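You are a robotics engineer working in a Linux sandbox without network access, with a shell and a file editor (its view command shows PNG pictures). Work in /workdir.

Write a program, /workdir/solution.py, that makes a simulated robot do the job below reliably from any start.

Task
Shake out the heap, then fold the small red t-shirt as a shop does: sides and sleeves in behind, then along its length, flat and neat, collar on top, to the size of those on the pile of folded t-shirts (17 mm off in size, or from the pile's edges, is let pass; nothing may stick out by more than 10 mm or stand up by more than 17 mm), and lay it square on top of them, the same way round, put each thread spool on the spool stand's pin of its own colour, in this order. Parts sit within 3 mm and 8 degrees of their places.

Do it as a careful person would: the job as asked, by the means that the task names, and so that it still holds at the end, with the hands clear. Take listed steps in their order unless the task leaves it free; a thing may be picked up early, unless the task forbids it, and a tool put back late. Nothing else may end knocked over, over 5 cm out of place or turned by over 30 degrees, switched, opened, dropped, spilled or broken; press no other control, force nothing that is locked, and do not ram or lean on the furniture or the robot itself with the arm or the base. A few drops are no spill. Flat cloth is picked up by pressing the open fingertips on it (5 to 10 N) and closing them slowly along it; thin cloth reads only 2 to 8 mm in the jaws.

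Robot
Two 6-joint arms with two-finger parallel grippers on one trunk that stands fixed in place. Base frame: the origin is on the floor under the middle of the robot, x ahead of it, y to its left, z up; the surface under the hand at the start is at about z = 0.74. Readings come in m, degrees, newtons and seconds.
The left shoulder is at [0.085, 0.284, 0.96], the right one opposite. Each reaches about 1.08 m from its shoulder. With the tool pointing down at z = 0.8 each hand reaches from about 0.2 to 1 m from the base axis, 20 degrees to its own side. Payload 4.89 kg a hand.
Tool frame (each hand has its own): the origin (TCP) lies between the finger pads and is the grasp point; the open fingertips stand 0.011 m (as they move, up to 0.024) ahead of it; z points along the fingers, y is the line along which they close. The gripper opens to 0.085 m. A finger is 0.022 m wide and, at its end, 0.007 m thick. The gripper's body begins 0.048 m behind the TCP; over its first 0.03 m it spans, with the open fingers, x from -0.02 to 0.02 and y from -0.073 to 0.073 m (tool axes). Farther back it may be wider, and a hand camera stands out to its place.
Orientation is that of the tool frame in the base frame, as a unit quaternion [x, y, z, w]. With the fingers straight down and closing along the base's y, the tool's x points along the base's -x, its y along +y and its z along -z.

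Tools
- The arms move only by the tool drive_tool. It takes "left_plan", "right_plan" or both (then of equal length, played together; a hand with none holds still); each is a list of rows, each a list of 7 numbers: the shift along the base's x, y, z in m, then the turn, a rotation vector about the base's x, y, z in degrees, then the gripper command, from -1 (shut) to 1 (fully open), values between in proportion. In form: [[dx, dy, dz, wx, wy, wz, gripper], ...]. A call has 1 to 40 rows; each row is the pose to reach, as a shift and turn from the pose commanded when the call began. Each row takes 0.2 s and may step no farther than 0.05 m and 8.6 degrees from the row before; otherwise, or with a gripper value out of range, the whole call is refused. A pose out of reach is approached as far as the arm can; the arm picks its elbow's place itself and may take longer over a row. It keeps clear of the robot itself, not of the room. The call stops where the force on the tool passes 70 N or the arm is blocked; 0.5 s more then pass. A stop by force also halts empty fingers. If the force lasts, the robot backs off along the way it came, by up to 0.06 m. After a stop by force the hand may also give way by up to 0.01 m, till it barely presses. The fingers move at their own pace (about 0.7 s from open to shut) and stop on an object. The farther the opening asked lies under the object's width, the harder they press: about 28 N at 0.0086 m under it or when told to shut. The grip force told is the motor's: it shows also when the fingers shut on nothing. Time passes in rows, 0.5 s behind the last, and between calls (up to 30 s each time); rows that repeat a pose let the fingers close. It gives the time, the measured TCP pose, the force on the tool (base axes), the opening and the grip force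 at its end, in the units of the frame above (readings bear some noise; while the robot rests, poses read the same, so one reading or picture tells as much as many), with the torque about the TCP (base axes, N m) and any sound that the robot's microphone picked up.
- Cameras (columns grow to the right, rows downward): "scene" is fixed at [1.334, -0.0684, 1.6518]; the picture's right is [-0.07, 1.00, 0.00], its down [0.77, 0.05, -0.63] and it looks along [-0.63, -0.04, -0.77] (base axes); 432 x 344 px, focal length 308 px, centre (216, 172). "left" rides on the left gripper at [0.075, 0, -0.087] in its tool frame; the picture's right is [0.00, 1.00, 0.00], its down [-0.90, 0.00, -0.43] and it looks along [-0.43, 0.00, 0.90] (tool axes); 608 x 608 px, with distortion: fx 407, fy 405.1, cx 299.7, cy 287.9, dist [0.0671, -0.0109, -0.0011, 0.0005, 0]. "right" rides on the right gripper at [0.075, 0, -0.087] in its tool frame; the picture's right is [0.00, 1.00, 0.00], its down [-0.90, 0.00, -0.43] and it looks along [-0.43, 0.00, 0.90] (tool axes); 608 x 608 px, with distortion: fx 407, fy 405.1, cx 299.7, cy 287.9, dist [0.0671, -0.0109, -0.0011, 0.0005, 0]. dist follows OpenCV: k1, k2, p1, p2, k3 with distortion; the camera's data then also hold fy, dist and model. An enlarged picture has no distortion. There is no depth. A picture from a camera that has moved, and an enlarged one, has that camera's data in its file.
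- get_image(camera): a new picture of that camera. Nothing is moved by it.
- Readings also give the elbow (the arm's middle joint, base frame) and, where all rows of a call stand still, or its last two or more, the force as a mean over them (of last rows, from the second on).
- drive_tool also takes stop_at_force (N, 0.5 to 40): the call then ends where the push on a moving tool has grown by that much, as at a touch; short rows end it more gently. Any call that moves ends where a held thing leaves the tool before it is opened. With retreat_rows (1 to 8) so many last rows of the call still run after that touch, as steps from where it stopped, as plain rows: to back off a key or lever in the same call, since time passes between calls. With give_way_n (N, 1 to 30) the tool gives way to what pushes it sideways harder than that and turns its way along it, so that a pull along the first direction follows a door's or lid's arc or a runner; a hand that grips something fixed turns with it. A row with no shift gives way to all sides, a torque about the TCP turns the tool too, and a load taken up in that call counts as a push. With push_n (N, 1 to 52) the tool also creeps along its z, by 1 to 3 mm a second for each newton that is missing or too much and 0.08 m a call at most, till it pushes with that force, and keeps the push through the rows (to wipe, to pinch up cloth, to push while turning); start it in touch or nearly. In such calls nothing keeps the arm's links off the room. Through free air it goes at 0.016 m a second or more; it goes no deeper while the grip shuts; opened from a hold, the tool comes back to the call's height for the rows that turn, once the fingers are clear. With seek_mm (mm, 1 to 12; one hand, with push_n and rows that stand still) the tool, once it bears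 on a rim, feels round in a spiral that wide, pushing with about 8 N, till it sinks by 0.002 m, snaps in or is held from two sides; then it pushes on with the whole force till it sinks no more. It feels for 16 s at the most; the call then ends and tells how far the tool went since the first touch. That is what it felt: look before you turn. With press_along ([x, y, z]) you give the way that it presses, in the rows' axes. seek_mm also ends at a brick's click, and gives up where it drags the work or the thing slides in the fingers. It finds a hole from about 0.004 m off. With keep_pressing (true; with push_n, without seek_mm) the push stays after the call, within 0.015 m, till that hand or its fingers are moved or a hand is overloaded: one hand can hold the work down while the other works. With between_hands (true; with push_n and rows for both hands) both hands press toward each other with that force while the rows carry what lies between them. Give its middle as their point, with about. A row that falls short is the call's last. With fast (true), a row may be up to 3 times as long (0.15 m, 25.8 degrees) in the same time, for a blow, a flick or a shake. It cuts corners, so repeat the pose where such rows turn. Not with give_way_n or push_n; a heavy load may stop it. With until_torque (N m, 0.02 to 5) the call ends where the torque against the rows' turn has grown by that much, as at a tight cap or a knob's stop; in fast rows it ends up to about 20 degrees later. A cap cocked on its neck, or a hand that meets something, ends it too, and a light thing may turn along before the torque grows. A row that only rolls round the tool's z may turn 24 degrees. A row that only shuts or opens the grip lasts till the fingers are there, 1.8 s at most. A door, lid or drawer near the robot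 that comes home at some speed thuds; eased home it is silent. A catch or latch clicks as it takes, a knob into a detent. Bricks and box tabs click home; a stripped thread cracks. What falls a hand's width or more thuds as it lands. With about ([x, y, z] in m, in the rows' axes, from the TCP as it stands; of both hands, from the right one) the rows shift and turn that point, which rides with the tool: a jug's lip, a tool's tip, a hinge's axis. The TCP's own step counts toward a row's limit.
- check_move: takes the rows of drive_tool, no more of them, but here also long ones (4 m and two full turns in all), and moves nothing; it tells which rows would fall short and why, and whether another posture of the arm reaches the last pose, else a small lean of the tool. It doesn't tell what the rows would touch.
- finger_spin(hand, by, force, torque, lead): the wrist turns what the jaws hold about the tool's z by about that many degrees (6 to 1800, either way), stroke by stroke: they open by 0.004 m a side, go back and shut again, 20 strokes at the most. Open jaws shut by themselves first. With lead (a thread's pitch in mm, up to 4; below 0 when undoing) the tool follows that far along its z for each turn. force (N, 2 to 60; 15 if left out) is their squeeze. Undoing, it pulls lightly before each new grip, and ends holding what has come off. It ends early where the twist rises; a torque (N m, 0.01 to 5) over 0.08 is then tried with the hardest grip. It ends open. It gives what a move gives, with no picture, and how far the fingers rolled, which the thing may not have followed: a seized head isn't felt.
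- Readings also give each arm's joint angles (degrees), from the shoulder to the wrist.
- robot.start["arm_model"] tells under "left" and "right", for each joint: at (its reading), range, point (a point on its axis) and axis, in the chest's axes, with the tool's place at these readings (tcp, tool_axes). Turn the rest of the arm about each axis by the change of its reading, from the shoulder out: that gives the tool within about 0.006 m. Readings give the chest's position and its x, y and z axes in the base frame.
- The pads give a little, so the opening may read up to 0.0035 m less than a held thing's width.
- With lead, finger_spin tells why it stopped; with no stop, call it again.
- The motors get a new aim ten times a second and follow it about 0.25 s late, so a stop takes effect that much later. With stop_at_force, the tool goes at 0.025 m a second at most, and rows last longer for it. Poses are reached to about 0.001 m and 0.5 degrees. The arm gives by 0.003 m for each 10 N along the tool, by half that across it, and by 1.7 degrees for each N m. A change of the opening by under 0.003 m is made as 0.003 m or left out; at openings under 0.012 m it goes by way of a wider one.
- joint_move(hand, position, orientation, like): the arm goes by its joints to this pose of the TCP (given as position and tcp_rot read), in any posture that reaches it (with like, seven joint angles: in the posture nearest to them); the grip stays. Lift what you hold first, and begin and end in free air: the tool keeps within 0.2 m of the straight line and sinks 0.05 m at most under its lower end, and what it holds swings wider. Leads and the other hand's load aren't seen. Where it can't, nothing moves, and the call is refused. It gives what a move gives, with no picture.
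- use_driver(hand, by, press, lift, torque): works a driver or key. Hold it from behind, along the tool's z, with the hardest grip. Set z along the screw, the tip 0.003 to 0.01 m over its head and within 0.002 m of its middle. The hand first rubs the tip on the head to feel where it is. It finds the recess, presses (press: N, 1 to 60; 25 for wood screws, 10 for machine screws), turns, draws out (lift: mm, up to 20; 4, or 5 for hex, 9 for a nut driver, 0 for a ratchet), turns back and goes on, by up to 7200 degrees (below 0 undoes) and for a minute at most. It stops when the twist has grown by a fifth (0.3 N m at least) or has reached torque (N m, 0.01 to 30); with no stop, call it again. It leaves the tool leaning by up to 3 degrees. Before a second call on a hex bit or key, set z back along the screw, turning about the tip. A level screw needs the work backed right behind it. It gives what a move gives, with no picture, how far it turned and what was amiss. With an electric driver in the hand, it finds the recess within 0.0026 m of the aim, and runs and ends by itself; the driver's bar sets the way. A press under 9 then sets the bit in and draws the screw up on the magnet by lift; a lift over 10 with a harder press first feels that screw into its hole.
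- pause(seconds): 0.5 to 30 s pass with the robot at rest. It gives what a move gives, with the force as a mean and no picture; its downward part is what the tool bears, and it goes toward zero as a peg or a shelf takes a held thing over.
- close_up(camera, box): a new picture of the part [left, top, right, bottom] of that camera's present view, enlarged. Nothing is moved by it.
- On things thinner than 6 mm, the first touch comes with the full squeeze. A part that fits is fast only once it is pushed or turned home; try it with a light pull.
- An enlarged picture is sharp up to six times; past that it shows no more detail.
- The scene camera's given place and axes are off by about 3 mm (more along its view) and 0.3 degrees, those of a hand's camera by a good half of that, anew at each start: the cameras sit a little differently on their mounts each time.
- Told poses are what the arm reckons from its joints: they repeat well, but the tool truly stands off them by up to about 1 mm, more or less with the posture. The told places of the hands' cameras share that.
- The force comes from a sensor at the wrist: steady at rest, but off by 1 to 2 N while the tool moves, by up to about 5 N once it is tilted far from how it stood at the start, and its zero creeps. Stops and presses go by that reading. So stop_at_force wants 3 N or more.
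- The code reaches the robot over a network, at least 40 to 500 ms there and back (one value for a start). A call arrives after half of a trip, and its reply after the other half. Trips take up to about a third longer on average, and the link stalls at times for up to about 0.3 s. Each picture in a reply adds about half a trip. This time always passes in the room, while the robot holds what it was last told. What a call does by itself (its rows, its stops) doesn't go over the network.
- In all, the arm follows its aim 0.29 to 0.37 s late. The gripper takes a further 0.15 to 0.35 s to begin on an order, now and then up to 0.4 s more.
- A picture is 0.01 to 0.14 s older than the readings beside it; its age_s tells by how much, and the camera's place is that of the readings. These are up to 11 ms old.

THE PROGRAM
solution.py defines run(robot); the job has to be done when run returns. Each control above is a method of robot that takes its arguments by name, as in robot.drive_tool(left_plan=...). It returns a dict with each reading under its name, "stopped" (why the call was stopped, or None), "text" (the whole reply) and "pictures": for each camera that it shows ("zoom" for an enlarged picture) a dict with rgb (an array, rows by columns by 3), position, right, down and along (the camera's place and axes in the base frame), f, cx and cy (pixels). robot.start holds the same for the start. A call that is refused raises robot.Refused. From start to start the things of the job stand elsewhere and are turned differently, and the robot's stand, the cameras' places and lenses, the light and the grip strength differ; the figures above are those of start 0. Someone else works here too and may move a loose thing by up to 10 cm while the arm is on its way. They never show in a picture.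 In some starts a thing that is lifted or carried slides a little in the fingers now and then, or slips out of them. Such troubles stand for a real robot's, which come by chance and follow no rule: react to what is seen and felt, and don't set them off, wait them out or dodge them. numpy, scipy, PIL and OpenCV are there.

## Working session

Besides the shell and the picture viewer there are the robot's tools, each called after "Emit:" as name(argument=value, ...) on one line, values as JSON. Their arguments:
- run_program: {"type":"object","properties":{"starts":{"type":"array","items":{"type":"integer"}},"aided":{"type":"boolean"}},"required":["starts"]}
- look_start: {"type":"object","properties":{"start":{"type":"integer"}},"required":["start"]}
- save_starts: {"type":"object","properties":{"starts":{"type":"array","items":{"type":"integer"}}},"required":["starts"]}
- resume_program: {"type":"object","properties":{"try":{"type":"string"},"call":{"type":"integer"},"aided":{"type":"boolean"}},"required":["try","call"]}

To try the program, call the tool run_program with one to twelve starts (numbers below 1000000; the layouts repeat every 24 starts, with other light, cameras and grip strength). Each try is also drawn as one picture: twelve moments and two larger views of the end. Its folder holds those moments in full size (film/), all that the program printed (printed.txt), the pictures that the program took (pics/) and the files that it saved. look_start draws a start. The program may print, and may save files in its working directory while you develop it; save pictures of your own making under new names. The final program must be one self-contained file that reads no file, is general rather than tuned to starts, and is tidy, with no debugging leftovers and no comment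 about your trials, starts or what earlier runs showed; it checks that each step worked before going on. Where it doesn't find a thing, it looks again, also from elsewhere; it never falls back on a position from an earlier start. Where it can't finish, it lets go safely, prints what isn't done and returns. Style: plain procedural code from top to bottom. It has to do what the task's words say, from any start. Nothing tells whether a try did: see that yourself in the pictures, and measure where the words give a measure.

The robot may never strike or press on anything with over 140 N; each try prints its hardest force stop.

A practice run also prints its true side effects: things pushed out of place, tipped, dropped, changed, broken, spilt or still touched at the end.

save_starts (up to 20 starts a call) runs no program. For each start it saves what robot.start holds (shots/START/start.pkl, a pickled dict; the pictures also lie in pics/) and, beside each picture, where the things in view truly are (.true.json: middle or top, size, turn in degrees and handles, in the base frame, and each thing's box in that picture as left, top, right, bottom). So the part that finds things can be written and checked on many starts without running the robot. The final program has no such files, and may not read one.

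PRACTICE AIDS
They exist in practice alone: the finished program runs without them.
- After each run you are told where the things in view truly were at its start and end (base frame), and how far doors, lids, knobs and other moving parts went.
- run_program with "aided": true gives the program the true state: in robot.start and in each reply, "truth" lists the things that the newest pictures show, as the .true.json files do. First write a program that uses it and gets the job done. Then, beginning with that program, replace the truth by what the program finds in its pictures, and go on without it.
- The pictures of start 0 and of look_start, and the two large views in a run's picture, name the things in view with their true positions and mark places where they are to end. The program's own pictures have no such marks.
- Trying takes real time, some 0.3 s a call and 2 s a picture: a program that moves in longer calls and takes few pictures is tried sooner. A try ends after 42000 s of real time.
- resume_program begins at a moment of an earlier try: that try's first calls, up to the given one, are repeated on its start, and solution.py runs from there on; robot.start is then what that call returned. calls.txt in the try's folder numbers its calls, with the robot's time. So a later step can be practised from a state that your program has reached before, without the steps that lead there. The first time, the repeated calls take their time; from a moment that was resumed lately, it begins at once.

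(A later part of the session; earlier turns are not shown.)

Emit:
run_program(starts=[0,2,4,5,6,9,10,12,15,19,20,21], aided=true)

```text
start 0: the program ran to its end; ended at 240 s after 137 calls; force stops 0; side effects: none; picture: runs/011_start0/film.png
truly, at the start (base frame, m): small red t-shirt middle [0.994, -0.391, 0.772], its own corners (two of the hem, then the upper outer ends) [[0.917, -0.371, 0.741], [0.988, -0.386, 0.741], [1.011, -0.5, 0.741], [0.964, -0.301, 0.741]], the middle of its top edge [1.067, -0.438, 0.745], 21% lying open; red thread spool middle [0.55, 0.305, 0.767], turned 8.0 degrees; orange thread spool middle [0.67, 0.172, 0.752], turned 2.0 degrees; yellow thread spool middle [0.623, 0.346, 0.767], turned 90.0 degrees; green thread spool middle [0.582, 0.228, 0.767], turned 85.0 degrees; blue thread spool middle [0.568, 0.346, 0.767], turned 90.0 degrees; purple thread spool middle [0.677, 0.346, 0.767], turned 90.0 degrees; black thread spool middle [0.623, 0.29, 0.767], turned 90.0 degrees; grey sewing board middle [0.705, 0.29, 0.744], turned -90.0 degrees; spool stand middle [0.797, 0.29, 0.77], turned -90.0 degrees
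truly, at the end (base frame, m): small red t-shirt middle [0.994, -0.391, 0.772], its own corners (two of the hem, then the upper outer ends) [[0.917, -0.371, 0.741], [0.988, -0.386, 0.741], [1.011, -0.5, 0.741], [0.964, -0.301, 0.741]], the middle of its top edge [1.067, -0.438, 0.745], 21% lying open; red thread spool middle [0.757, 0.344, 0.781], turned 8.0 degrees; orange thread spool middle [0.757, 0.289, 0.781], turned 36.0 degrees; yellow thread spool middle [0.758, 0.236, 0.781], turned 90.0 degrees; green thread spool middle [0.796, 0.317, 0.781], turned 85.0 degrees; blue thread spool middle [0.796, 0.263, 0.781], turned 75.0 degrees; purple thread spool middle [0.837, 0.344, 0.781], turned 90.0 degrees; black thread spool middle [0.837, 0.236, 0.781], turned 90.0 degrees; folded t-shirt middle [0.664, -0.458, 0.771], turned -90.0 degrees; folded t-shirt middle [0.674, -0.455, 0.75], turned -92.0 degrees; grey sewing board middle [0.705, 0.29, 0.744], turned -90.0 degrees; spool stand middle [0.797, 0.29, 0.77], turned -90.0 degrees
done

start 2: the program ran to its end; ended at 381 s after 249 calls; force stops 0; side effects: none; picture: runs/011_start2/film.png
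truly, at the start (base frame, m): small red t-shirt middle [0.798, -0.351, 0.772], its own corners (two of the hem, then the upper outer ends) [[0.724, -0.322, 0.741], [0.794, -0.345, 0.741], [0.803, -0.461, 0.741], [0.78, -0.258, 0.741]], the middle of its top edge [0.866, -0.406, 0.745], 20% lying open; red thread spool middle [0.346, 0.407, 0.767], turned -92.0 degrees; orange thread spool middle [0.477, 0.334, 0.767], turned 90.0 degrees; yellow thread spool middle [0.423, 0.446, 0.767], turned 90.0 degrees; green thread spool middle [0.311, 0.328, 0.752], turned -89.0 degrees; blue thread spool middle [0.345, 0.495, 0.752], turned 12.0 degrees; purple thread spool middle [0.477, 0.446, 0.767], turned 90.0 degrees; black thread spool middle [0.455, 0.378, 0.767], turned 111.0 degrees; spool stand middle [0.597, 0.39, 0.77], turned -90.0 degrees; grey sewing board middle [0.505, 0.39, 0.744], turned -90.0 degrees
truly, at the end (base frame, m): small red t-shirt middle [0.798, -0.351, 0.772], its own corners (two of the hem, then the upper outer ends) [[0.724, -0.322, 0.741], [0.794, -0.345, 0.741], [0.803, -0.461, 0.741], [0.78, -0.258, 0.741]], the middle of its top edge [0.866, -0.406, 0.745], 20% lying open; red thread spool middle [0.557, 0.445, 0.781], turned -92.0 degrees; orange thread spool middle [0.557, 0.39, 0.781], turned 106.0 degrees; yellow thread spool middle [0.557, 0.336, 0.781], turned 90.0 degrees; green thread spool middle [0.311, 0.328, 0.752], turned -89.0 degrees; blue thread spool middle [0.597, 0.363, 0.781], turned 71.0 degrees; purple thread spool middle [0.637, 0.444, 0.781], turned 91.0 degrees; black thread spool middle [0.637, 0.336, 0.781], turned 107.0 degrees; spool stand middle [0.597, 0.39, 0.77], turned -90.0 degrees; grey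 sewing board middle [0.505, 0.39, 0.744], turned -90.0 degrees; folded t-shirt middle [0.492, -0.361, 0.771], turned -95.0 degrees; folded t-shirt middle [0.502, -0.363, 0.75], turned -98.0 degrees
these spools are not on their pins: green

start 4: the program ran to its end; ended at 294 s after 156 calls; force stops 0; side effects: none; picture: runs/011_start4/film.png
truly, at the start (base frame, m): small red t-shirt middle [0.877, -0.44, 0.772], its own corners (two of the hem, then the upper outer ends) [[0.798, -0.43, 0.741], [0.871, -0.436, 0.741], [0.907, -0.547, 0.741], [0.837, -0.354, 0.741]], the middle of its top edge [0.955, -0.478, 0.745], 21% lying open; red thread spool middle [0.449, 0.214, 0.767], turned 82.0 degrees; orange thread spool middle [0.523, 0.13, 0.758], turned 138.0 degrees; yellow thread spool middle [0.523, 0.361, 0.752], turned -173.0 degrees; green thread spool middle [0.448, 0.169, 0.767], turned 11.0 degrees; blue thread spool middle [0.489, 0.345, 0.752], turned 171.0 degrees; purple thread spool middle [0.577, 0.296, 0.767], turned 90.0 degrees; black thread spool middle [0.507, 0.205, 0.767], turned 9.0 degrees; grey sewing board middle [0.605, 0.24, 0.744], turned -90.0 degrees; spool stand middle [0.697, 0.24, 0.77], turned -90.0 degrees; folded t-shirt middle [0.559, -0.503, 0.771], turned -100.0 degrees; folded t-shirt middle [0.569, -0.506, 0.75], turned -102.0 degrees
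truly, at the end (base frame, m): small red t-shirt middle [0.877, -0.44, 0.772], its own corners (two of the hem, then the upper outer ends) [[0.798, -0.43, 0.741], [0.871, -0.436, 0.741], [0.907, -0.547, 0.741], [0.837, -0.354, 0.741]], the middle of its top edge [0.955, -0.478, 0.745], 21% lying open; red thread spool middle [0.657, 0.294, 0.781], turned 127.0 degrees; orange thread spool middle [0.657, 0.239, 0.781], turned 141.0 degrees; yellow thread spool middle [0.657, 0.186, 0.781], turned 173.0 degrees; green thread spool middle [0.697, 0.267, 0.781], turned 11.0 degrees; blue thread spool middle [0.698, 0.213, 0.781], turned -152.0 degrees; purple thread spool middle [0.737, 0.294, 0.781], turned 90.0 degrees; black thread spool middle [0.737, 0.186, 0.781], turned 8.0 degrees; grey sewing board middle [0.605, 0.24, 0.744], turned -90.0 degrees; spool stand middle [0.697, 0.24, 0.77], turned -90.0 degrees; folded t-shirt middle [0.559, -0.503, 0.771], turned -100.0 degrees; folded t-shirt middle [0.569, -0.506, 0.75], turned -102.0 degrees
done

start 5: the program ran to its end; ended at 289 s after 169 calls; force stops 0; side effects: none; picture: runs/011_start5/film.png
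truly, at the start (base frame, m): small red t-shirt middle [0.797, -0.331, 0.772], its own corners (two of the hem, then the upper outer ends) [[0.72, -0.311, 0.741], [0.791, -0.326, 0.741], [0.814, -0.44, 0.741], [0.767, -0.241, 0.741]], the middle of its top edge [0.87, -0.378, 0.745], 21% lying open; red thread spool middle [0.341, 0.349, 0.767], turned 38.0 degrees; orange thread spool middle [0.475, 0.268, 0.752], turned -11.0 degrees; yellow thread spool middle [0.423, 0.446, 0.767], turned 90.0 degrees; green thread spool middle [0.316, 0.28, 0.752], turned 130.0 degrees; blue thread spool middle [0.345, 0.465, 0.767], turned -18.0 degrees; purple thread spool middle [0.477, 0.446, 0.767], turned 90.0 degrees; black thread spool middle [0.423, 0.39, 0.767], turned 90.0 degrees; spool stand middle [0.597, 0.39, 0.77], turned -90.0 degrees; grey sewing board middle [0.505, 0.39, 0.744], turned -90.0 degrees; folded t-shirt middle [0.52, -0.34, 0.771], turned -81.0 degrees; folded t-shirt middle [0.531, -0.329, 0.75], turned -84.0 degrees
truly, at the end (base frame, m): small red t-shirt middle [0.797, -0.331, 0.772], its own corners (two of the hem, then the upper outer ends) [[0.72, -0.311, 0.741], [0.791, -0.326, 0.741], [0.814, -0.44, 0.741], [0.767, -0.241, 0.741]], the middle of its top edge [0.87, -0.378, 0.745], 21% lying open; red thread spool middle [0.557, 0.445, 0.781], turned 38.0 degrees; orange thread spool middle [0.558, 0.39, 0.781], turned 0.0 degrees; yellow thread spool middle [0.558, 0.336, 0.781], turned 90.0 degrees; green thread spool middle [0.597, 0.417, 0.781], turned 108.0 degrees; blue thread spool middle [0.597, 0.362, 0.781], turned -18.0 degrees; purple thread spool middle [0.637, 0.444, 0.781], turned 99.0 degrees; black thread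 spool middle [0.637, 0.336, 0.781], turned 90.0 degrees; folded t-shirt middle [0.52, -0.34, 0.771], turned -81.0 degrees; grey sewing board middle [0.505, 0.39, 0.744], turned -90.0 degrees; spool stand middle [0.597, 0.39, 0.77], turned -90.0 degrees; folded t-shirt middle [0.531, -0.329, 0.75], turned -84.0 degrees
done

start 6: the program ran to its end; ended at 372 s after 188 calls; force stops 0; side effects: none; picture: runs/011_start6/film.png
truly, at the start (base frame, m): small red t-shirt middle [0.943, -0.499, 0.772], its own corners (two of the hem, then the upper outer ends) [[0.864, -0.505, 0.741], [0.936, -0.495, 0.741], [0.994, -0.596, 0.741], [0.886, -0.423, 0.741]], the middle of its top edge [1.027, -0.52, 0.745], 20% lying open; red thread spool middle [0.461, 0.191, 0.752], turned 87.0 degrees; orange thread spool middle [0.658, 0.131, 0.752], turned -173.0 degrees; yellow thread spool middle [0.573, 0.296, 0.767], turned 90.0 degrees; green thread spool middle [0.543, 0.167, 0.767], turned 170.0 degrees; blue thread spool middle [0.529, 0.257, 0.767], turned 102.0 degrees; purple thread spool middle [0.611, 0.311, 0.767], turned -93.0 degrees; black thread spool middle [0.573, 0.24, 0.767], turned 90.0 degrees; grey sewing board middle [0.655, 0.24, 0.744], turned -90.0 degrees; spool stand middle [0.747, 0.24, 0.77], turned -90.0 degrees
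truly, at the end (base frame, m): small red t-shirt middle [0.943, -0.499, 0.772], its own corners (two of the hem, then the upper outer ends) [[0.864, -0.505, 0.741], [0.936, -0.495, 0.741], [0.994, -0.596, 0.741], [0.886, -0.423, 0.741]], the middle of its top edge [1.027, -0.52, 0.745], 20% lying open; red thread spool middle [0.708, 0.294, 0.781], turned 103.0 degrees; orange thread spool middle [0.708, 0.239, 0.781], turned -77.0 degrees; yellow thread spool middle [0.707, 0.186, 0.781], turned 90.0 degrees; green thread spool middle [0.747, 0.267, 0.781], turned 170.0 degrees; blue thread spool middle [0.747, 0.213, 0.781], turned 107.0 degrees; purple thread spool middle [0.787, 0.294, 0.781], turned -93.0 degrees; black thread spool middle [0.787, 0.186, 0.781], turned 90.0 degrees; grey sewing board middle [0.655, 0.24, 0.744], turned -90.0 degrees; spool stand middle [0.747, 0.24, 0.77], turned -90.0 degrees; folded t-shirt middle [0.639, -0.467, 0.771], turned -96.0 degrees; folded t-shirt middle [0.649, -0.469, 0.75], turned -99.0 degrees
done

start 9: the program ran to its end; ended at 221 s after 133 calls; force stops 0; side effects: none; picture: runs/011_start9/film.png
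truly, at the start (base frame, m): small red t-shirt middle [0.846, -0.639, 0.772], its own corners (two of the hem, then the upper outer ends) [[0.767, -0.635, 0.741], [0.84, -0.635, 0.741], [0.884, -0.743, 0.741], [0.8, -0.557, 0.741]], the middle of its top edge [0.927, -0.671, 0.745], 21% lying open; red thread spool middle [0.36, 0.137, 0.752], turned 94.0 degrees; orange thread spool middle [0.579, 0.014, 0.758], turned 126.0 degrees; yellow thread spool middle [0.473, 0.196, 0.767], turned 90.0 degrees; green thread spool middle [0.404, 0.089, 0.767], turned -138.0 degrees; blue thread spool middle [0.415, 0.224, 0.767], turned -48.0 degrees; purple thread spool middle [0.527, 0.196, 0.767], turned 90.0 degrees; black thread spool middle [0.484, 0.112, 0.767], turned -101.0 degrees; grey sewing board middle [0.555, 0.14, 0.744], turned -90.0 degrees; spool stand middle [0.647, 0.14, 0.77], turned -90.0 degrees
truly, at the end (base frame, m): small red t-shirt middle [0.846, -0.639, 0.772], its own corners (two of the hem, then the upper outer ends) [[0.767, -0.635, 0.741], [0.84, -0.635, 0.741], [0.884, -0.743, 0.741], [0.8, -0.557, 0.741]], the middle of its top edge [0.927, -0.671, 0.745], 21% lying open; red thread spool middle [0.607, 0.194, 0.781], turned 59.0 degrees; orange thread spool middle [0.608, 0.14, 0.781], turned 126.0 degrees; yellow thread spool middle [0.607, 0.086, 0.781], turned 90.0 degrees; green thread spool middle [0.647, 0.167, 0.781], turned -144.0 degrees; blue thread spool middle [0.647, 0.113, 0.781], turned -48.0 degrees; purple thread spool middle [0.687, 0.194, 0.781], turned 90.0 degrees; black thread spool middle [0.686, 0.086, 0.781], turned -109.0 degrees; folded t-shirt middle [0.52, -0.608, 0.771], turned -66.0 degrees;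 grey sewing board middle [0.555, 0.14, 0.744], turned -90.0 degrees; spool stand middle [0.647, 0.14, 0.77], turned -90.0 degrees; folded t-shirt middle [0.528, -0.601, 0.75], turned -69.0 degrees
done

start 10: the program ran to its end; ended at 254 s after 149 calls; force stops 0; side effects: none; picture: runs/011_start10/film.png
truly, at the start (base frame, m): small red t-shirt middle [0.926, -0.414, 0.772], its own corners (two of the hem, then the upper outer ends) [[0.848, -0.427, 0.741], [0.919, -0.412, 0.741], [0.985, -0.508, 0.741], [0.864, -0.343, 0.741]], the middle of its top edge [1.012, -0.429, 0.745], 21% lying open; red thread spool middle [0.468, 0.34, 0.767], turned 90.0 degrees; orange thread spool middle [0.517, 0.215, 0.758], turned 126.0 degrees; yellow thread spool middle [0.523, 0.455, 0.752], turned -170.0 degrees; green thread spool middle [0.43, 0.222, 0.752], turned -18.0 degrees; blue thread spool middle [0.481, 0.398, 0.767], turned -97.0 degrees; purple thread spool middle [0.577, 0.396, 0.767], turned 90.0 degrees; black thread spool middle [0.514, 0.29, 0.767], turned -142.0 degrees; grey sewing board middle [0.605, 0.34, 0.744], turned -90.0 degrees; spool stand middle [0.697, 0.34, 0.77], turned -90.0 degrees; folded t-shirt middle [0.577, -0.367, 0.771], turned -82.0 degrees; folded t-shirt middle [0.589, -0.357, 0.75], turned -85.0 degrees
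truly, at the end (base frame, m): small red t-shirt middle [0.926, -0.414, 0.772], its own corners (two of the hem, then the upper outer ends) [[0.848, -0.427, 0.741], [0.919, -0.412, 0.741], [0.985, -0.508, 0.741], [0.864, -0.343, 0.741]], the middle of its top edge [1.012, -0.429, 0.745], 21% lying open; red thread spool middle [0.658, 0.394, 0.781], turned 90.0 degrees; orange thread spool middle [0.658, 0.34, 0.781], turned 126.0 degrees; yellow thread spool middle [0.656, 0.286, 0.781], turned 36.0 degrees; green thread spool middle [0.698, 0.367, 0.781], turned -36.0 degrees; blue thread spool middle [0.697, 0.313, 0.781], turned -97.0 degrees; purple thread spool middle [0.737, 0.394, 0.781], turned 90.0 degrees; black thread spool middle [0.737, 0.286, 0.781], turned -143.0 degrees; folded t-shirt middle [0.577, -0.367, 0.771], turned -82.0 degrees; folded t-shirt middle [0.589, -0.357, 0.75], turned -85.0 degrees; grey sewing board middle [0.605, 0.34, 0.744], turned -90.0 degrees; spool stand middle [0.697, 0.34, 0.77], turned -90.0 degrees
done

start 12: the program ran to its end; ended at 394 s after 204 calls; force stops 0; side effects: none; picture: runs/011_start12/film.png
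truly, at the start (base frame, m): small red t-shirt middle [0.983, -0.452, 0.772], its own corners (two of the hem, then the upper outer ends) [[0.905, -0.466, 0.741], [0.976, -0.45, 0.741], [1.043, -0.545, 0.741], [0.92, -0.382, 0.741]], the middle of its top edge [1.069, -0.466, 0.745], 21% lying open; red thread spool middle [0.518, 0.24, 0.767], turned 90.0 degrees; orange thread spool middle [0.63, 0.123, 0.752], turned -171.0 degrees; yellow thread spool middle [0.573, 0.296, 0.767], turned 90.0 degrees; green thread spool middle [0.489, 0.128, 0.752], turned 162.0 degrees; blue thread spool middle [0.518, 0.296, 0.767], turned 90.0 degrees; purple thread spool middle [0.613, 0.359, 0.752], turned -172.0 degrees; black thread spool middle [0.573, 0.24, 0.767], turned 90.0 degrees; grey sewing board middle [0.655, 0.24, 0.744], turned -90.0 degrees; spool stand middle [0.747, 0.24, 0.77], turned -90.0 degrees; folded t-shirt middle [0.627, -0.501, 0.771], turned -96.0 degrees; folded t-shirt middle [0.637, -0.504, 0.75], turned -98.0 degrees
truly, at the end (base frame, m): small red t-shirt middle [0.983, -0.452, 0.772], its own corners (two of the hem, then the upper outer ends) [[0.905, -0.466, 0.741], [0.976, -0.45, 0.741], [1.043, -0.545, 0.741], [0.92, -0.382, 0.741]], the middle of its top edge [1.069, -0.466, 0.745], 21% lying open; red thread spool middle [0.707, 0.294, 0.781], turned 90.0 degrees; orange thread spool middle [0.707, 0.239, 0.781], turned -178.0 degrees; yellow thread spool middle [0.707, 0.186, 0.781], turned 90.0 degrees; green thread spool middle [0.747, 0.267, 0.781], turned 139.0 degrees; blue thread spool middle [0.748, 0.212, 0.781], turned 90.0 degrees; purple thread spool middle [0.788, 0.293, 0.781], turned 142.0 degrees; black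 thread spool middle [0.787, 0.185, 0.781], turned 88.0 degrees; grey sewing board middle [0.655, 0.24, 0.744], turned -90.0 degrees; spool stand middle [0.747, 0.24, 0.77], turned -90.0 degrees; folded t-shirt middle [0.627, -0.501, 0.771], turned -96.0 degrees; folded t-shirt middle [0.637, -0.504, 0.75], turned -98.0 degrees
done

start 15: the program ran to its end; ended at 249 s after 137 calls; force stops 0; side effects: none; picture: runs/011_start15/film.png
truly, at the start (base frame, m): small red t-shirt middle [1.02, -0.431, 0.772], its own corners (two of the hem, then the upper outer ends) [[0.941, -0.419, 0.741], [1.014, -0.427, 0.741], [1.048, -0.538, 0.741], [0.982, -0.345, 0.741]], the middle of its top edge [1.097, -0.471, 0.745], 21% lying open; red thread spool middle [0.526, 0.217, 0.758], turned 36.0 degrees; orange thread spool middle [0.721, 0.171, 0.758], turned 58.0 degrees; yellow thread spool middle [0.623, 0.346, 0.767], turned 90.0 degrees; green thread spool middle [0.587, 0.221, 0.767], turned 129.0 degrees; blue thread spool middle [0.509, 0.399, 0.752], turned -128.0 degrees; purple thread spool middle [0.677, 0.346, 0.767], turned 90.0 degrees; black thread spool middle [0.623, 0.29, 0.767], turned 90.0 degrees; grey sewing board middle [0.705, 0.29, 0.744], turned -90.0 degrees; spool stand middle [0.797, 0.29, 0.77], turned -90.0 degrees; folded t-shirt middle [0.689, -0.467, 0.771], turned -113.0 degrees
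truly, at the end (base frame, m): small red t-shirt middle [1.02, -0.431, 0.772], its own corners (two of the hem, then the upper outer ends) [[0.941, -0.419, 0.741], [1.014, -0.427, 0.741], [1.048, -0.538, 0.741], [0.982, -0.345, 0.741]], the middle of its top edge [1.097, -0.471, 0.745], 21% lying open; red thread spool middle [0.757, 0.344, 0.781], turned 36.0 degrees; orange thread spool middle [0.758, 0.29, 0.781], turned 59.0 degrees; yellow thread spool middle [0.758, 0.236, 0.781], turned 90.0 degrees; green thread spool middle [0.797, 0.318, 0.781], turned 129.0 degrees; blue thread spool middle [0.797, 0.263, 0.781], turned 144.0 degrees; purple thread spool middle [0.837, 0.345, 0.781], turned 73.0 degrees; black thread spool middle [0.837, 0.236, 0.781], turned 90.0 degrees; grey sewing board middle [0.705, 0.29, 0.744], turned -90.0 degrees; spool stand middle [0.797, 0.29, 0.77], turned -90.0 degrees; folded t-shirt middle [0.689, -0.467, 0.771], turned -113.0 degrees; folded t-shirt middle [0.698, -0.462, 0.75], turned -115.0 degrees
done

start 19: the program ran to its end; ended at 242 s after 137 calls; force stops 0; side effects: none; picture: runs/011_start19/film.png
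truly, at the start (base frame, m): small red t-shirt middle [0.946, -0.458, 0.772], its own corners (two of the hem, then the upper outer ends) [[0.869, -0.475, 0.741], [0.939, -0.456, 0.741], [1.011, -0.548, 0.741], [0.88, -0.391, 0.741]], the middle of its top edge [1.033, -0.468, 0.745], 20% lying open; red thread spool middle [0.518, 0.24, 0.767], turned 90.0 degrees; orange thread spool middle [0.655, 0.133, 0.752], turned -3.0 degrees; yellow thread spool middle [0.559, 0.302, 0.767], turned -124.0 degrees; green thread spool middle [0.534, 0.166, 0.767], turned -165.0 degrees; blue thread spool middle [0.503, 0.292, 0.767], turned -85.0 degrees; purple thread spool middle [0.627, 0.296, 0.767], turned 90.0 degrees; black thread spool middle [0.61, 0.213, 0.767], turned 71.0 degrees; grey sewing board middle [0.655, 0.24, 0.744], turned -90.0 degrees; spool stand middle [0.747, 0.24, 0.77], turned -90.0 degrees; folded t-shirt middle [0.615, -0.47, 0.771], turned -90.0 degrees; folded t-shirt middle [0.625, -0.467, 0.75], turned -93.0 degrees
truly, at the end (base frame, m): small red t-shirt middle [0.946, -0.458, 0.772], its own corners (two of the hem, then the upper outer ends) [[0.869, -0.475, 0.741], [0.939, -0.456, 0.741], [1.011, -0.548, 0.741], [0.88, -0.391, 0.741]], the middle of its top edge [1.033, -0.468, 0.745], 20% lying open; red thread spool middle [0.707, 0.294, 0.781], turned 90.0 degrees; orange thread spool middle [0.707, 0.24, 0.781], turned -44.0 degrees; yellow thread spool middle [0.708, 0.186, 0.781], turned -124.0 degrees; green thread spool middle [0.747, 0.267, 0.781], turned -165.0 degrees; blue thread spool middle [0.747, 0.213, 0.781], turned -85.0 degrees; purple thread spool middle [0.787, 0.294, 0.781], turned 90.0 degrees; black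 thread spool middle [0.787, 0.186, 0.781], turned 71.0 degrees; grey sewing board middle [0.655, 0.24, 0.744], turned -90.0 degrees; spool stand middle [0.747, 0.24, 0.77], turned -90.0 degrees; folded t-shirt middle [0.615, -0.47, 0.771], turned -90.0 degrees; folded t-shirt middle [0.625, -0.467, 0.75], turned -93.0 degrees
done

start 20: the program ran to its end; ended at 167 s after 117 calls; force stops 0; side effects: none; picture: runs/011_start20/film.png
truly, at the start (base frame, m): small red t-shirt middle [0.741, -0.751, 0.772], its own corners (two of the hem, then the upper outer ends) [[0.667, -0.779, 0.741], [0.734, -0.75, 0.741], [0.818, -0.831, 0.741], [0.666, -0.694, 0.741]], the middle of its top edge [0.828, -0.748, 0.745], 21% lying open; red thread spool middle [0.318, 0.04, 0.767], turned 90.0 degrees; orange thread spool middle [0.506, -0.071, 0.758], turned -130.0 degrees; yellow thread spool middle [0.373, 0.096, 0.767], turned 90.0 degrees; green thread spool middle [0.291, -0.012, 0.767], turned 158.0 degrees; blue thread spool middle [0.311, 0.109, 0.767], turned -151.0 degrees; purple thread spool middle [0.427, 0.096, 0.767], turned 90.0 degrees; black thread spool middle [0.407, 0.048, 0.767], turned -8.0 degrees; spool stand middle [0.547, 0.04, 0.77], turned -90.0 degrees; grey sewing board middle [0.455, 0.04, 0.744], turned -90.0 degrees; folded t-shirt middle [0.39, -0.686, 0.771], turned -76.0 degrees; folded t-shirt middle [0.4, -0.673, 0.75], turned -79.0 degrees
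truly, at the end (base frame, m): small red t-shirt middle [0.741, -0.751, 0.772], its own corners (two of the hem, then the upper outer ends) [[0.667, -0.779, 0.741], [0.734, -0.75, 0.741], [0.818, -0.831, 0.741], [0.666, -0.694, 0.741]], the middle of its top edge [0.828, -0.748, 0.745], 21% lying open; red thread spool middle [0.507, 0.094, 0.781], turned 90.0 degrees; orange thread spool middle [0.507, 0.039, 0.781], turned -131.0 degrees; yellow thread spool middle [0.508, -0.014, 0.781], turned 90.0 degrees; green thread spool middle [0.547, 0.067, 0.781], turned 158.0 degrees; blue thread spool middle [0.547, 0.013, 0.781], turned -151.0 degrees; purple thread spool middle [0.587, 0.095, 0.781], turned 90.0 degrees; black thread spool middle [0.587, -0.015, 0.781], turned -8.0 degrees; folded t-shirt middle [0.39, -0.686, 0.771], turned -76.0 degrees; grey sewing board middle [0.455, 0.04, 0.744], turned -90.0 degrees; spool stand middle [0.547, 0.04, 0.77], turned -90.0 degrees; folded t-shirt middle [0.4, -0.673, 0.75], turned -79.0 degrees
done

start 21: the program ran to its end; ended at 341 s after 181 calls; force stops 0; side effects: none; picture: runs/011_start21/film.png
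truly, at the start (base frame, m): small red t-shirt middle [0.98, -0.375, 0.772], its own corners (two of the hem, then the upper outer ends) [[0.904, -0.353, 0.741], [0.975, -0.369, 0.741], [0.994, -0.484, 0.741], [0.954, -0.284, 0.741]], the middle of its top edge [1.052, -0.424, 0.745], 20% lying open; red thread spool middle [0.518, 0.34, 0.767], turned 90.0 degrees; orange thread spool middle [0.645, 0.221, 0.758], turned 79.0 degrees; yellow thread spool middle [0.58, 0.451, 0.752], turned -175.0 degrees; green thread spool middle [0.512, 0.231, 0.752], turned -3.0 degrees; blue thread spool middle [0.492, 0.391, 0.767], turned -11.0 degrees; purple thread spool middle [0.625, 0.423, 0.767], turned -84.0 degrees; black thread spool middle [0.573, 0.34, 0.767], turned 90.0 degrees; grey sewing board middle [0.655, 0.34, 0.744], turned -90.0 degrees; spool stand middle [0.747, 0.34, 0.77], turned -90.0 degrees; folded t-shirt middle [0.602, -0.411, 0.771], turned -77.0 degrees; folded t-shirt middle [0.612, -0.399, 0.75], turned -79.0 degrees
truly, at the end (base frame, m): small red t-shirt middle [0.98, -0.375, 0.772], its own corners (two of the hem, then the upper outer ends) [[0.904, -0.353, 0.741], [0.975, -0.369, 0.741], [0.994, -0.484, 0.741], [0.954, -0.284, 0.741]], the middle of its top edge [1.052, -0.424, 0.745], 20% lying open; red thread spool middle [0.706, 0.393, 0.781], turned 108.0 degrees; orange thread spool middle [0.703, 0.339, 0.781], turned 75.0 degrees; yellow thread spool middle [0.7, 0.286, 0.781], turned -36.0 degrees; green thread spool middle [0.744, 0.364, 0.781], turned 0.0 degrees; blue thread spool middle [0.741, 0.311, 0.781], turned -1.0 degrees; purple thread spool middle [0.786, 0.39, 0.781], turned -86.0 degrees; black thread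 spool middle [0.781, 0.282, 0.781], turned 88.0 degrees; folded t-shirt middle [0.602, -0.411, 0.771], turned -77.0 degrees; folded t-shirt middle [0.612, -0.399, 0.75], turned -79.0 degrees; spool stand middle [0.743, 0.338, 0.77], turned -93.0 degrees; grey sewing board middle [0.656, 0.341, 0.744], turned -90.0 degrees
done
```

```bash
cd /workdir; for s in 0 2 4 5 6 9 10 12 15 19 20 21; do echo "== $s $(grep -o "camera_shift\|{'right': array[^}]*}" runs/011_start$s/log.txt | tail -1 | tr -d ' ' | cut -c1-170)"; grep -E "^(inserted|sought|lying)" runs/011_start$s/log.txt | sed 's/inserted to //; s/array//g; s/np.float64//g' | cut -c1-90 | head -22 | tr '\n' '|'; echo; done; grep -h "^colour" runs/011_*/log.txt | sed 's/np.float64//g' | sort | awk '{print}' | python3 -c "
import sys,re,collections
d=collections.defaultdict(list)
for l in sys.stdin:
    n=[float(x) for x in re.findall(r'-?\d+\.\d*',l)]; d[l.split()[1]].append(n)
import numpy as np
for k,v in d.items(): v=np.array(v); print(k,len(v),v.min(0),v.max(0),'margin',(v[:,3]-v[:,2]).min().round(2))
"
```

```text
== 0 {'right':array([-0.00234836,0.0024909,-0.00052062]),'left':array([-0.00119248,0.00246248,-0.00026437])}
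0.7784|0.7779|0.7779|0.7786|0.7775|0.7781|lying 0.5 None|lying 0.75 (([0.66892015, 0.17180906]), 90)|lying again 0.77 (([ 0.628     , -0.00436395]), 54) [ 0.628      -0.00536395] 53.177650483|0.787|
== 2 {'right':array([0.00269924,0.0023629,0.00059841]),'left':array([0.00231886,0.00440653,0.00051408])}
0.7781|0.778|0.775|0.7777|0.7779|lying 0.5 None|lying 0.74 (([0.31026521, 0.32882425]), 0)|lying 0.76 (([0.34452684, 0.49491102]), 102)|lying again 0.76 (([0.52      , 0.14811865]), 60) [0.52       0.14811865] 59.4094850933263|0.7867|lying 0.74 (([0.31028148, 0.32830877]), 0)|lying 0.5 None|lying 0.75 (([0.31005353, 0.32840819]), 0)|lying 0.5 None|lying 0.74 (([0.30989976, 0.32850392]), 0)|lying 0.5 None|lying 0.73 (([0.31003524, 0.32848196]), 0)|lying 0.5 None|lying 0.73 (([0.30983274, 0.32861569]), 0)|lying 0.5 None|lying 0.74 (([0.3106687 , 0.32859368]), 0)|lying 0.5 None|
== 4 {'right':array([1.94765038e-04,3.44623676e-03,4.31783694e-05]),'left':array([4.38622442e-04,3.31182299e-03,9.72402544e-05])}
0.7778|0.7781|0.7868|0.7779|0.7776|lying 0.82 (([0.52323301, 0.36034536]), 96)|lying 0.81 (([0.52306026, 0.36121117]), 96)|lying again 0.82 (([ 0.533     , -0.04477018]), 45) [ 0.532      -0.04277018] 45.577971604|0.7868|lying 0.73 (([0.48809437, 0.34444748]), 81)|lying again 0.79 (([ 0.532     , -0.04277018]), 45) [ 0.532      -0.04277018] 45.577971604|0.7868|
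== 5 {'right':array([3.44785049e-05,1.39877475e-03,7.64370050e-06]),'left':array([0.00050946,0.00277703,0.00011294])}
0.7775|0.7781|0.7776|0.7778|0.7779|lying 0.5 None|lying 0.72 (([0.31583051, 0.28016283]), 39)|lying again 0.73 (([0.521     , 0.10163741]), 54) [0.52       0.10163741] 55.3131785539392|0.787|lying 0.5 None|lying 0.73 (([0.47533333, 0.26887436]), 81)|lying 0.5 None|lying 0.74 (([0.54660514, 0.21281441]), 57)|lying again 0.74 (([0.521     , 0.10163741]), 54) [0.52       0.10163741] 55.3131785539392|0.7873|
== 6 {'right':array([-0.0005626,0.00268388,-0.00012473]),'left':array([0.00046085,0.00157574,0.00010217])}
0.7785|0.778|0.7785|0.7776|0.7786|lying 0.8 (([0.65799416, 0.1303646 ]), 96)|lying again 0.81 (([ 0.578     , -0.04571131]), 48) [ 0.578      -0.04471131] 48.109389352|0.7869|lying 0.5 None|lying 0.79 (([0.46108931, 0.19121548]), 177)|lying again 0.82 (([ 0.578     , -0.04471131]), 48) [ 0.578      -0.04471131] 48.109389352|lying 0.5 None|lying 0.5 None|lying 0.81 (([0.67230186, 0.06334019]), 159)|lying again 0.83 (([ 0.578     , -0.04471131]), 48) [ 0.578      -0.04471131] 48.109389352|0.7872|
== 9 {'right':array([-6.04145851e-05,3.00293680e-03,-1.33935911e-05]),'left':array([0.00085562,0.00168722,0.00018969])}
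0.7779|0.7869|0.7783|0.7782|0.7782|0.7781|lying 0.75 (([0.3610887, 0.1365309]), 3)|lying again 0.83 (([ 0.52      , -0.15825291]), 39) [ 0.52       -0.15825291] 38.497410371|0.7867|
== 10 {'right':array([-2.25944964e-04,1.39340849e-03,-5.00907925e-05]),'left':array([0.00059494,0.00109771,0.0001319])}
0.7781|0.7783|0.7867|0.778|0.7777|lying 0.83 (([0.52266302, 0.45480855]), 99)|lying again 0.79 (([0.528     , 0.04531402]), 51) [0.528      0.04531402] 51.3188497403870|0.7871|lying 0.78 (([0.43062448, 0.22290274]), 72)|lying again 0.77 (([0.528     , 0.04531402]), 51) [0.528      0.04531402] 51.3188497403870|0.7847|
== 12 {'right':array([2.94628387e-04,-2.21994093e-05,6.53175409e-05]),'left':array([-5.35035703e-05,2.67868968e-03,-1.18614560e-05])}
0.7777|0.7784|0.7783|0.7777|lying 0.79 (([0.48935461, 0.12813011]), 72)|lying again 0.82 (([ 0.579     , -0.05106847]), 48) [ 0.58       -0.05006847] 47.880473893|lying 0.77 (([0.61246057, 0.35864762]), 99)|lying again 0.79 (([ 0.58      , -0.05006847]), 48) [ 0.58       -0.05006847] 47.880473893|0.7868|lying 0.8 (([0.63058824, 0.12221829]), 99)|lying again 0.82 (([ 0.58      , -0.05106847]), 48) [ 0.58       -0.05006847] 47.880473893|0.7876|lying 0.5 None|lying 0.74 (([0.74315044, 0.12382239]), 135)|lying again 0.81 (([ 0.58      , -0.05106847]), 48) [ 0.58       -0.05006847] 47.880473893|0.7866|
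== 15 {'right':array([-0.00140548,0.00096551,-0.00031159]),'left':array([0.00060685,0.00195273,0.00013454])}
0.7775|0.7868|0.779|0.778|0.7779|0.7875|lying 0.5 None|lying 0.76 (([0.50958025, 0.39899442]), 141)|lying again 0.78 (([0.626     , 0.00580769]), 54) [0.626      0.00480769] 53.7264826265995|0.7858|
== 19 {'right':array([0.00101189,0.00247546,0.00022433]),'left':array([0.00117586,0.00429184,0.00026068])}
0.7781|0.7777|0.7778|0.7782|0.778|0.7783|lying 0.5 None|lying 0.79 (([0.65450691, 0.13280799]), 87)|lying again 0.81 (([ 0.581     , -0.04187847]), 48) [ 0.58       -0.04187847] 48.399255502|0.7873|
== 20 {'right':array([0.00135711,0.00354029,0.00030086]),'left':array([-8.97890225e-05,2.33705364e-03,-1.99057471e-05])}
0.7866|0.7782|0.7784|0.7781|0.7776|0.7782|0.7775|
== 21 {'right':array([-1.55617352e-04,3.60260687e-03,-3.44995363e-05]),'left':array([-0.00122267,0.00263995,-0.00027106])}
0.778|0.7861|0.778|0.8024|sought to [-5.900e-03  6.000e-04  7.753e-01]|lying 0.84 (([0.58020188, 0.45060907]), 96)|lying again 0.8 (([0.578     , 0.04492269]), 54) [0.58       0.04492269] 54.19497373455694|0.7868|lying 0.5 None|lying 0.73 (([0.61341304, 0.31041725]), 171)|lying again 0.83 (([0.581     , 0.04392269]), 54) [0.58       0.04492269] 54.1949737345569|0.7864|lying 0.79 (([0.51350967, 0.23149727]), 87)|lying again 0.81 (([0.58      , 0.04392269]), 54) [0.58       0.04492269] 54.1949737345569|0.787|
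black 12 [0.08 0.04 0.01 0.22] [0.23 0.19 0.16 0.3 ] margin 0.1
blue 12 [-0.48 -0.54  0.01  0.6 ] [-0.3  -0.35  0.1   0.79] margin 0.54
green 12 [-0.58  0.64  0.01  0.59] [-0.44  0.78  0.13  0.73] margin 0.52
orange 12 [0.65 0.92 0.   0.45] [0.88 1.2  0.13 0.64] margin 0.36
purple 12 [ 0.38 -0.64  0.    0.52] [ 0.6  -0.4   0.12  0.75] margin 0.5
red 14 [1.18 0.13 0.03 0.78] [1.67 0.37 0.2  1.2 ] margin 0.63
yellow 12 [0.24 1.33 0.02 0.58] [0.4  1.68 0.1  0.75] margin 0.55
```

```bash
cd /workdir; grep -h "^spool" runs/011_*/log.txt | grep -o "array(\[.*\])" | python3 -c "
import sys,re,numpy as np
v=np.array([[float(x) for x in re.findall(r'-?\d+\.\d*',l)][:2] for l in sys.stdin]); print(len(v),v.mean(0),v.std(0),np.abs(v).max(0))"; grep -h "^overview" runs/011_*/log.txt | python3 -c "
import sys,re,numpy as np
a=[[float(x) for x in re.findall(r'-?\d+\.\d*',l)] for l in sys.stdin]
print('stand',np.sort([x[0] for x in a])[:12]); u=np.concatenate([x[1:] for x in a]); print(np.histogram(u,np.arange(1,2,0.05))[0])"; grep -h "^pins" runs/011_*/log.txt | python3 -c "
import sys,re,numpy as np
a=[[float(x) for x in re.findall(r'-?\d+\.?\d*',l.replace('float64',''))] for l in sys.stdin]
print(np.sort([x[0] for x in a])[:10],np.sort([x[1+int(x[-1])] for x in a])[:14])"; grep -v TRUTH runs/011_start2/log.txt | grep -n -m1 -A22 "^lying 0.[0-9]* (array(\[0.31" | cut -c1-330
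```

```text
87 [-0.05517241  0.06781609] [0.36127444 0.42951302] [1.  2.7]
stand [0.3  0.3  0.3  0.57 0.58 0.58 0.59 0.6  0.61 0.61 0.61 0.61]
[  2   0   0   0   0   0   0   0   2  22  87 101  97 134 185 121   5   0
   0]
[0.48 0.48 0.5  0.52 0.53 0.53 0.54 0.54 0.54 0.55] [1. 1. 1. 1. 1. 1. 1. 1. 1. 1. 1. 1. 1. 1.]
134:lying 0.74 (array([0.31026521, 0.32882425]), 0)
135-#96 drive_tool t=139.2 real=3 rows=14 l[0.3096, 0.3289, 0.8093] w=0.0487 F=[-1.0, -1.5, 0.6] 
136-#97 drive_tool t=140.5 real=1 rows=1 l[0.31, 0.3288, 0.7927] w=0.0487 F=[0.2, -0.6, 0.2] left hand out of reach, approached as far as the arm can: row 1 (row 1: the arm would meet the robot's body; short by 0.019 m and 0.0 degrees)
137-#98 drive_tool t=141.9 real=1 rows=4 l[0.3101, 0.3291, 0.8633] w=0.0487 F=[-0.5, -0.5, -0.3] 
138-#99 drive_tool t=145.2 real=2 rows=13 l[0.4948, 0.3879, 1.0787] w=0.0852 F=[-0.8, -0.7, -1.1] 
139-#100 get_image t=None real=1 {'camera': 'left'}
140-overview 0.7 [1.74 1.73 1.63 1.62 1.55]
141-filled {0, 1, 2, 5, 6} upright [] patches [[0.308, 0.33], [0.346, 0.497], [0.604, 0.327]]
142-#101 drive_tool t=147.8 real=1 rows=6 l[0.3993, 0.4969, 0.8784] w=0.0852 F=[-0.8, -0.5, 0.5] 
143-#102 get_image t=None real=1 {'camera': 'left'}
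144-lying 0.76 (array([0.34452684, 0.49491102]), 102)
145-#103 drive_tool t=150.0 real=1 rows=4 l[0.3444, 0.4945, 0.8087] w=0.0487 F=[0.2, -0.4, 0.2] 
146-#104 drive_tool t=152.1 real=1 rows=1 l[0.3444, 0.4947, 0.7736] w=0.0487 F=[0.0, -0.3, 0.8] 
147-#105 drive_tool t=154.1 real=2 rows=1 l[0.3445, 0.4947, 0.7736] w=0.0360 F=[-0.2, -0.5, 0.7] 
148-#106 drive_tool t=158.2 real=7 rows=17 l[0.52, 0.1481, 0.7899] w=0.0360 F=[-0.3, -0.3, 0.0] 
149-#107 drive_tool t=159.8 real=3 rows=1 l[0.5201, 0.1484, 0.7733] w=0.0360 F=[-0.9, -0.4, 1.0] stopped in row 1 (left hand): the force on the tool changed by as much as was asked; the commanded pose now lies on the row's line, as far along as the tool got
150-#108 drive_tool t=161.7 real=1 rows=4 l[0.5199, 0.1484, 0.8436] w=0.0497 F=[-0.4, -0.4, -0.8] 
151-#109 drive_tool t=163.3 real=1 rows=2 l[0.5663, 0.1204, 0.879] w=0.0852 F=[0.0, 0.3, -0.4] 
152-#110 get_image t=None real=1 {'camera': 'left'}
153-lying again 0.76 (array([0.52      , 0.14811865]), 60) [0.52       0.14811865] 59.40948509332631
154-#111 drive_tool t=168.4 real=3 rows=19 l[0.5263, 0.1583, 0.8011] w=0.0504 F=[-3.0, -1.3, -0.5] 
155-#112 drive_tool t=170.4 real=1 rows=1 l[0.5264, 0.1581, 0.7666] w=0.0504 F=[-1.9, -1.6, 0.0] 
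156-#113 drive_tool t=172.3 real=2 rows=1 l[0.5264, 0.1582, 0.7667] w=0.0257 F=[-1.8, -1.3, 0.4] 
```

```bash
cd /workdir; f(){ grep -v TRUTH runs/011_start$1/log.txt | grep -m1 -A$3 "$2" | sed 's/drive_tool//; s/real=[0-9]* //; s/stopped in row 1 (left hand): the force on the tool changed by as much as was asked; the commanded pose now lies on the row.s line, as far along as the tool got/TOUCH/' | cut -c1-250; echo; }; f 6 "^lying 0.79 (array(\[0.461" 22; f 12 "^lying 0.79 (array(\[0.489" 22; f 5 "^lying 0.73 (array(\[0.475" 8; grep -h -i "left the\|leaves\|thud\|slip" runs/011_*/log.txt | cut -c1-260 | head
```

```text
lying 0.79 (array([0.46108931, 0.19121548]), 177)
#126  t=237.8 rows=14 l[0.4609, 0.1918, 0.8092] w=0.0488 F=[-0.2, 0.0, -0.4] 
#127  t=240.1 rows=1 l[0.4611, 0.1916, 0.7741] w=0.0488 F=[0.1, 0.8, 0.4] 
#128  t=242.3 rows=1 l[0.461, 0.1916, 0.7741] w=0.0359 F=[0.4, 0.4, 0.3] 
#129  t=247.2 rows=20 l[0.5778, -0.0444, 0.7897] w=0.0359 F=[0.2, 0.9, -0.4] 
#130  t=249.1 rows=1 l[0.5781, -0.0445, 0.7758] w=0.0359 F=[-0.3, -0.2, 0.3] TOUCH
#131  t=251.2 rows=4 l[0.5778, -0.0444, 0.846] w=0.0492 F=[-0.1, 0.4, -0.5] 
#132  t=252.6 rows=2 l[0.6187, -0.0811, 0.8789] w=0.0851 F=[-0.5, 0.5, 0.3] 
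#133 get_image t=None {'camera': 'left'}
lying again 0.82 (array([ 0.578     , -0.04471131]), 48) [ 0.578      -0.04471131] 48.109389352741374
#134  t=258.9 rows=19 l[0.5861, -0.0358, 0.8014] w=0.0496 F=[-0.5, -0.4, 0.1] 
#135  t=261.3 rows=1 l[0.5857, -0.0357, 0.7663] w=0.0492 F=[-1.2, -0.7, 0.2] 
#136  t=263.0 rows=1 l[0.5857, -0.0357, 0.7664] w=0.0255 F=[-1.0, -0.5, 0.6] 
#137  t=267.2 rows=16 l[0.5678, -0.056, 0.784] w=0.0255 F=[-0.3, 1.4, -0.2] 
#138  t=269.0 rows=1 l[0.5678, -0.0556, 0.7704] w=0.0255 F=[-0.8, 1.0, 0.2] TOUCH
#139  t=271.3 rows=4 l[0.5671, -0.0559, 0.8404] w=0.0503 F=[-0.6, 1.0, -0.6] 
#140  t=275.6 rows=12 l[0.6312, -0.0453, 0.8579] w=0.0851 F=[0.5, 0.3, -0.3] 
#141 get_image t=None {'camera': 'left'}
spool [ 0.5766 -0.0455] 1.0 [1.73 1.08] [array([-0.4,  0.5])]
#142  t=278.2 rows=3 l[0.5756, -0.0458, 0.8219] w=0.0403 F=[0.2, 0.5, 0.0] 
#143  t=280.5 rows=1 l[0.5755, -0.0458, 0.7872] w=0.0403 F=[-0.5, -0.1, -0.5] 
#144  t=282.1 rows=1 l[0.5755, -0.0459, 0.7873] w=0.0248 F=[-0.7, -0.1, -0.3] 
#145  t=283.6 rows=3 l[0.5757, -0.0462, 0.8533] w=0.0248 F=[0.3, 0.4, -0.6] 

lying 0.79 (array([0.48935461, 0.12813011]), 72)
#86  t=151.6 rows=12 l[0.489, 0.1289, 0.8044] w=0.0384 F=[-0.2, 0.9, 0.2] 
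#87  t=153.9 rows=1 l[0.4895, 0.1282, 0.77] w=0.0384 F=[-0.4, 0.6, 0.3] 
#88  t=155.4 rows=1 l[0.4895, 0.1282, 0.77] w=0.0255 F=[-0.2, 0.6, 0.2] 
#89  t=158.5 rows=11 l[0.5795, -0.0503, 0.7846] w=0.0255 F=[-0.4, 0.2, -0.1] 
#90  t=160.3 rows=1 l[0.5798, -0.0502, 0.7697] w=0.0255 F=[-0.3, 0.5, 1.4] TOUCH
#91  t=162.6 rows=4 l[0.5794, -0.0502, 0.84] w=0.0384 F=[-0.6, 0.1, -0.6] 
#92  t=164.5 rows=2 l[0.6168, -0.0094, 0.8791] w=0.0851 F=[-0.3, 0.4, -0.6] 
#93 get_image t=None {'camera': 'left'}
lying again 0.82 (array([ 0.579     , -0.05106847]), 48) [ 0.58       -0.05006847] 47.88047389337932
#94  t=167.4 rows=6 l[0.5876, -0.042, 0.8014] w=0.0505 F=[0.0, -0.2, 0.9] 
#95  t=169.7 rows=1 l[0.5872, -0.0418, 0.7666] w=0.0505 F=[-0.3, 0.7, 1.1] 
#96  t=171.4 rows=1 l[0.5872, -0.0417, 0.7666] w=0.0255 F=[-0.1, 0.8, 1.1] 
#97  t=175.5 rows=16 l[0.5691, -0.0622, 0.7845] w=0.0255 F=[-0.7, 0.4, -0.1] 
#98  t=177.3 rows=1 l[0.5693, -0.062, 0.7695] w=0.0255 F=[-1.0, 0.2, -0.4] TOUCH
#99  t=179.6 rows=4 l[0.5688, -0.0618, 0.8395] w=0.0505 F=[-1.0, 0.1, -0.2] 
#100  t=182.9 rows=12 l[0.6332, -0.0512, 0.8586] w=0.0851 F=[-0.3, 0.2, 0.1] 
#101 get_image t=None {'camera': 'left'}
spool [ 0.5787 -0.0514] 1.0 [1.69 1.1 ] [array([-0.3, -0.4])]
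#102  t=185.4 rows=3 l[0.5778, -0.051, 0.8223] w=0.0399 F=[-0.2, 0.7, 0.3] 
#103  t=187.7 rows=1 l[0.578, -0.0515, 0.7877] w=0.0399 F=[0.2, 0.5, 0.0] 
#104  t=189.4 rows=1 l[0.578, -0.0516, 0.7879] w=0.0247 F=[-0.1, 0.6, 0.4] 
#105  t=190.8 rows=3 l[0.578, -0.0515, 0.8538] w=0.0247 F=[0.4, 0.6, -0.5] 

lying 0.73 (array([0.47533333, 0.26887436]), 81)
#130  t=216.8 rows=13 l[0.4758, 0.2686, 0.8047] w=0.0377 F=[0.0, -0.3, -0.7] 
#131  t=218.9 rows=1 l[0.4755, 0.2688, 0.7692] w=0.0377 F=[-0.4, -0.2, -0.5] 
#132  t=220.6 rows=1 l[0.4755, 0.2688, 0.7691] w=0.0000 F=[-0.3, -0.2, -0.2] 
#133  t=222.8 rows=4 l[0.4753, 0.2687, 0.8399] w=0.0380 F=[-0.4, 0.0, -0.8] 
#134  t=226.0 rows=12 l[0.4946, 0.3415, 1.0786] w=0.0853 F=[0.0, 0.0, -1.0] 
#135 get_image t=None {'camera': 'left'}
overview 0.61 [1.77 1.67 1.66 1.64 1.54 1.52]
filled {0, 2, 3, 4, 5, 6} upright [] patches [[0.285, 0.6], [0.545, 0.211], [0.608, 0.332]]

#107 drive_tool t=193.9 real=3 rows=13 l[0.7439, 0.1866, 0.857] w=0.0000 F=[0.1, -0.1, -0.6] stopped in row 10 (left hand): the held thing left the tool; the commanded pose is now the measured one
#69 drive_tool t=113.6 real=2 rows=9 l[0.7015, 0.3805, 0.8577] w=0.0000 F=[-0.7, 0.7, -0.2] stopped in row 7 (left hand): the held thing left the tool; the commanded pose is now the measured one
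#147 drive_tool t=286.5 real=3 rows=13 l[0.6759, 0.1379, 0.8555] w=0.0000 F=[0.1, 0.7, -0.1] stopped in row 8 (left hand): the held thing left the tool; the commanded pose is now the measured one
```

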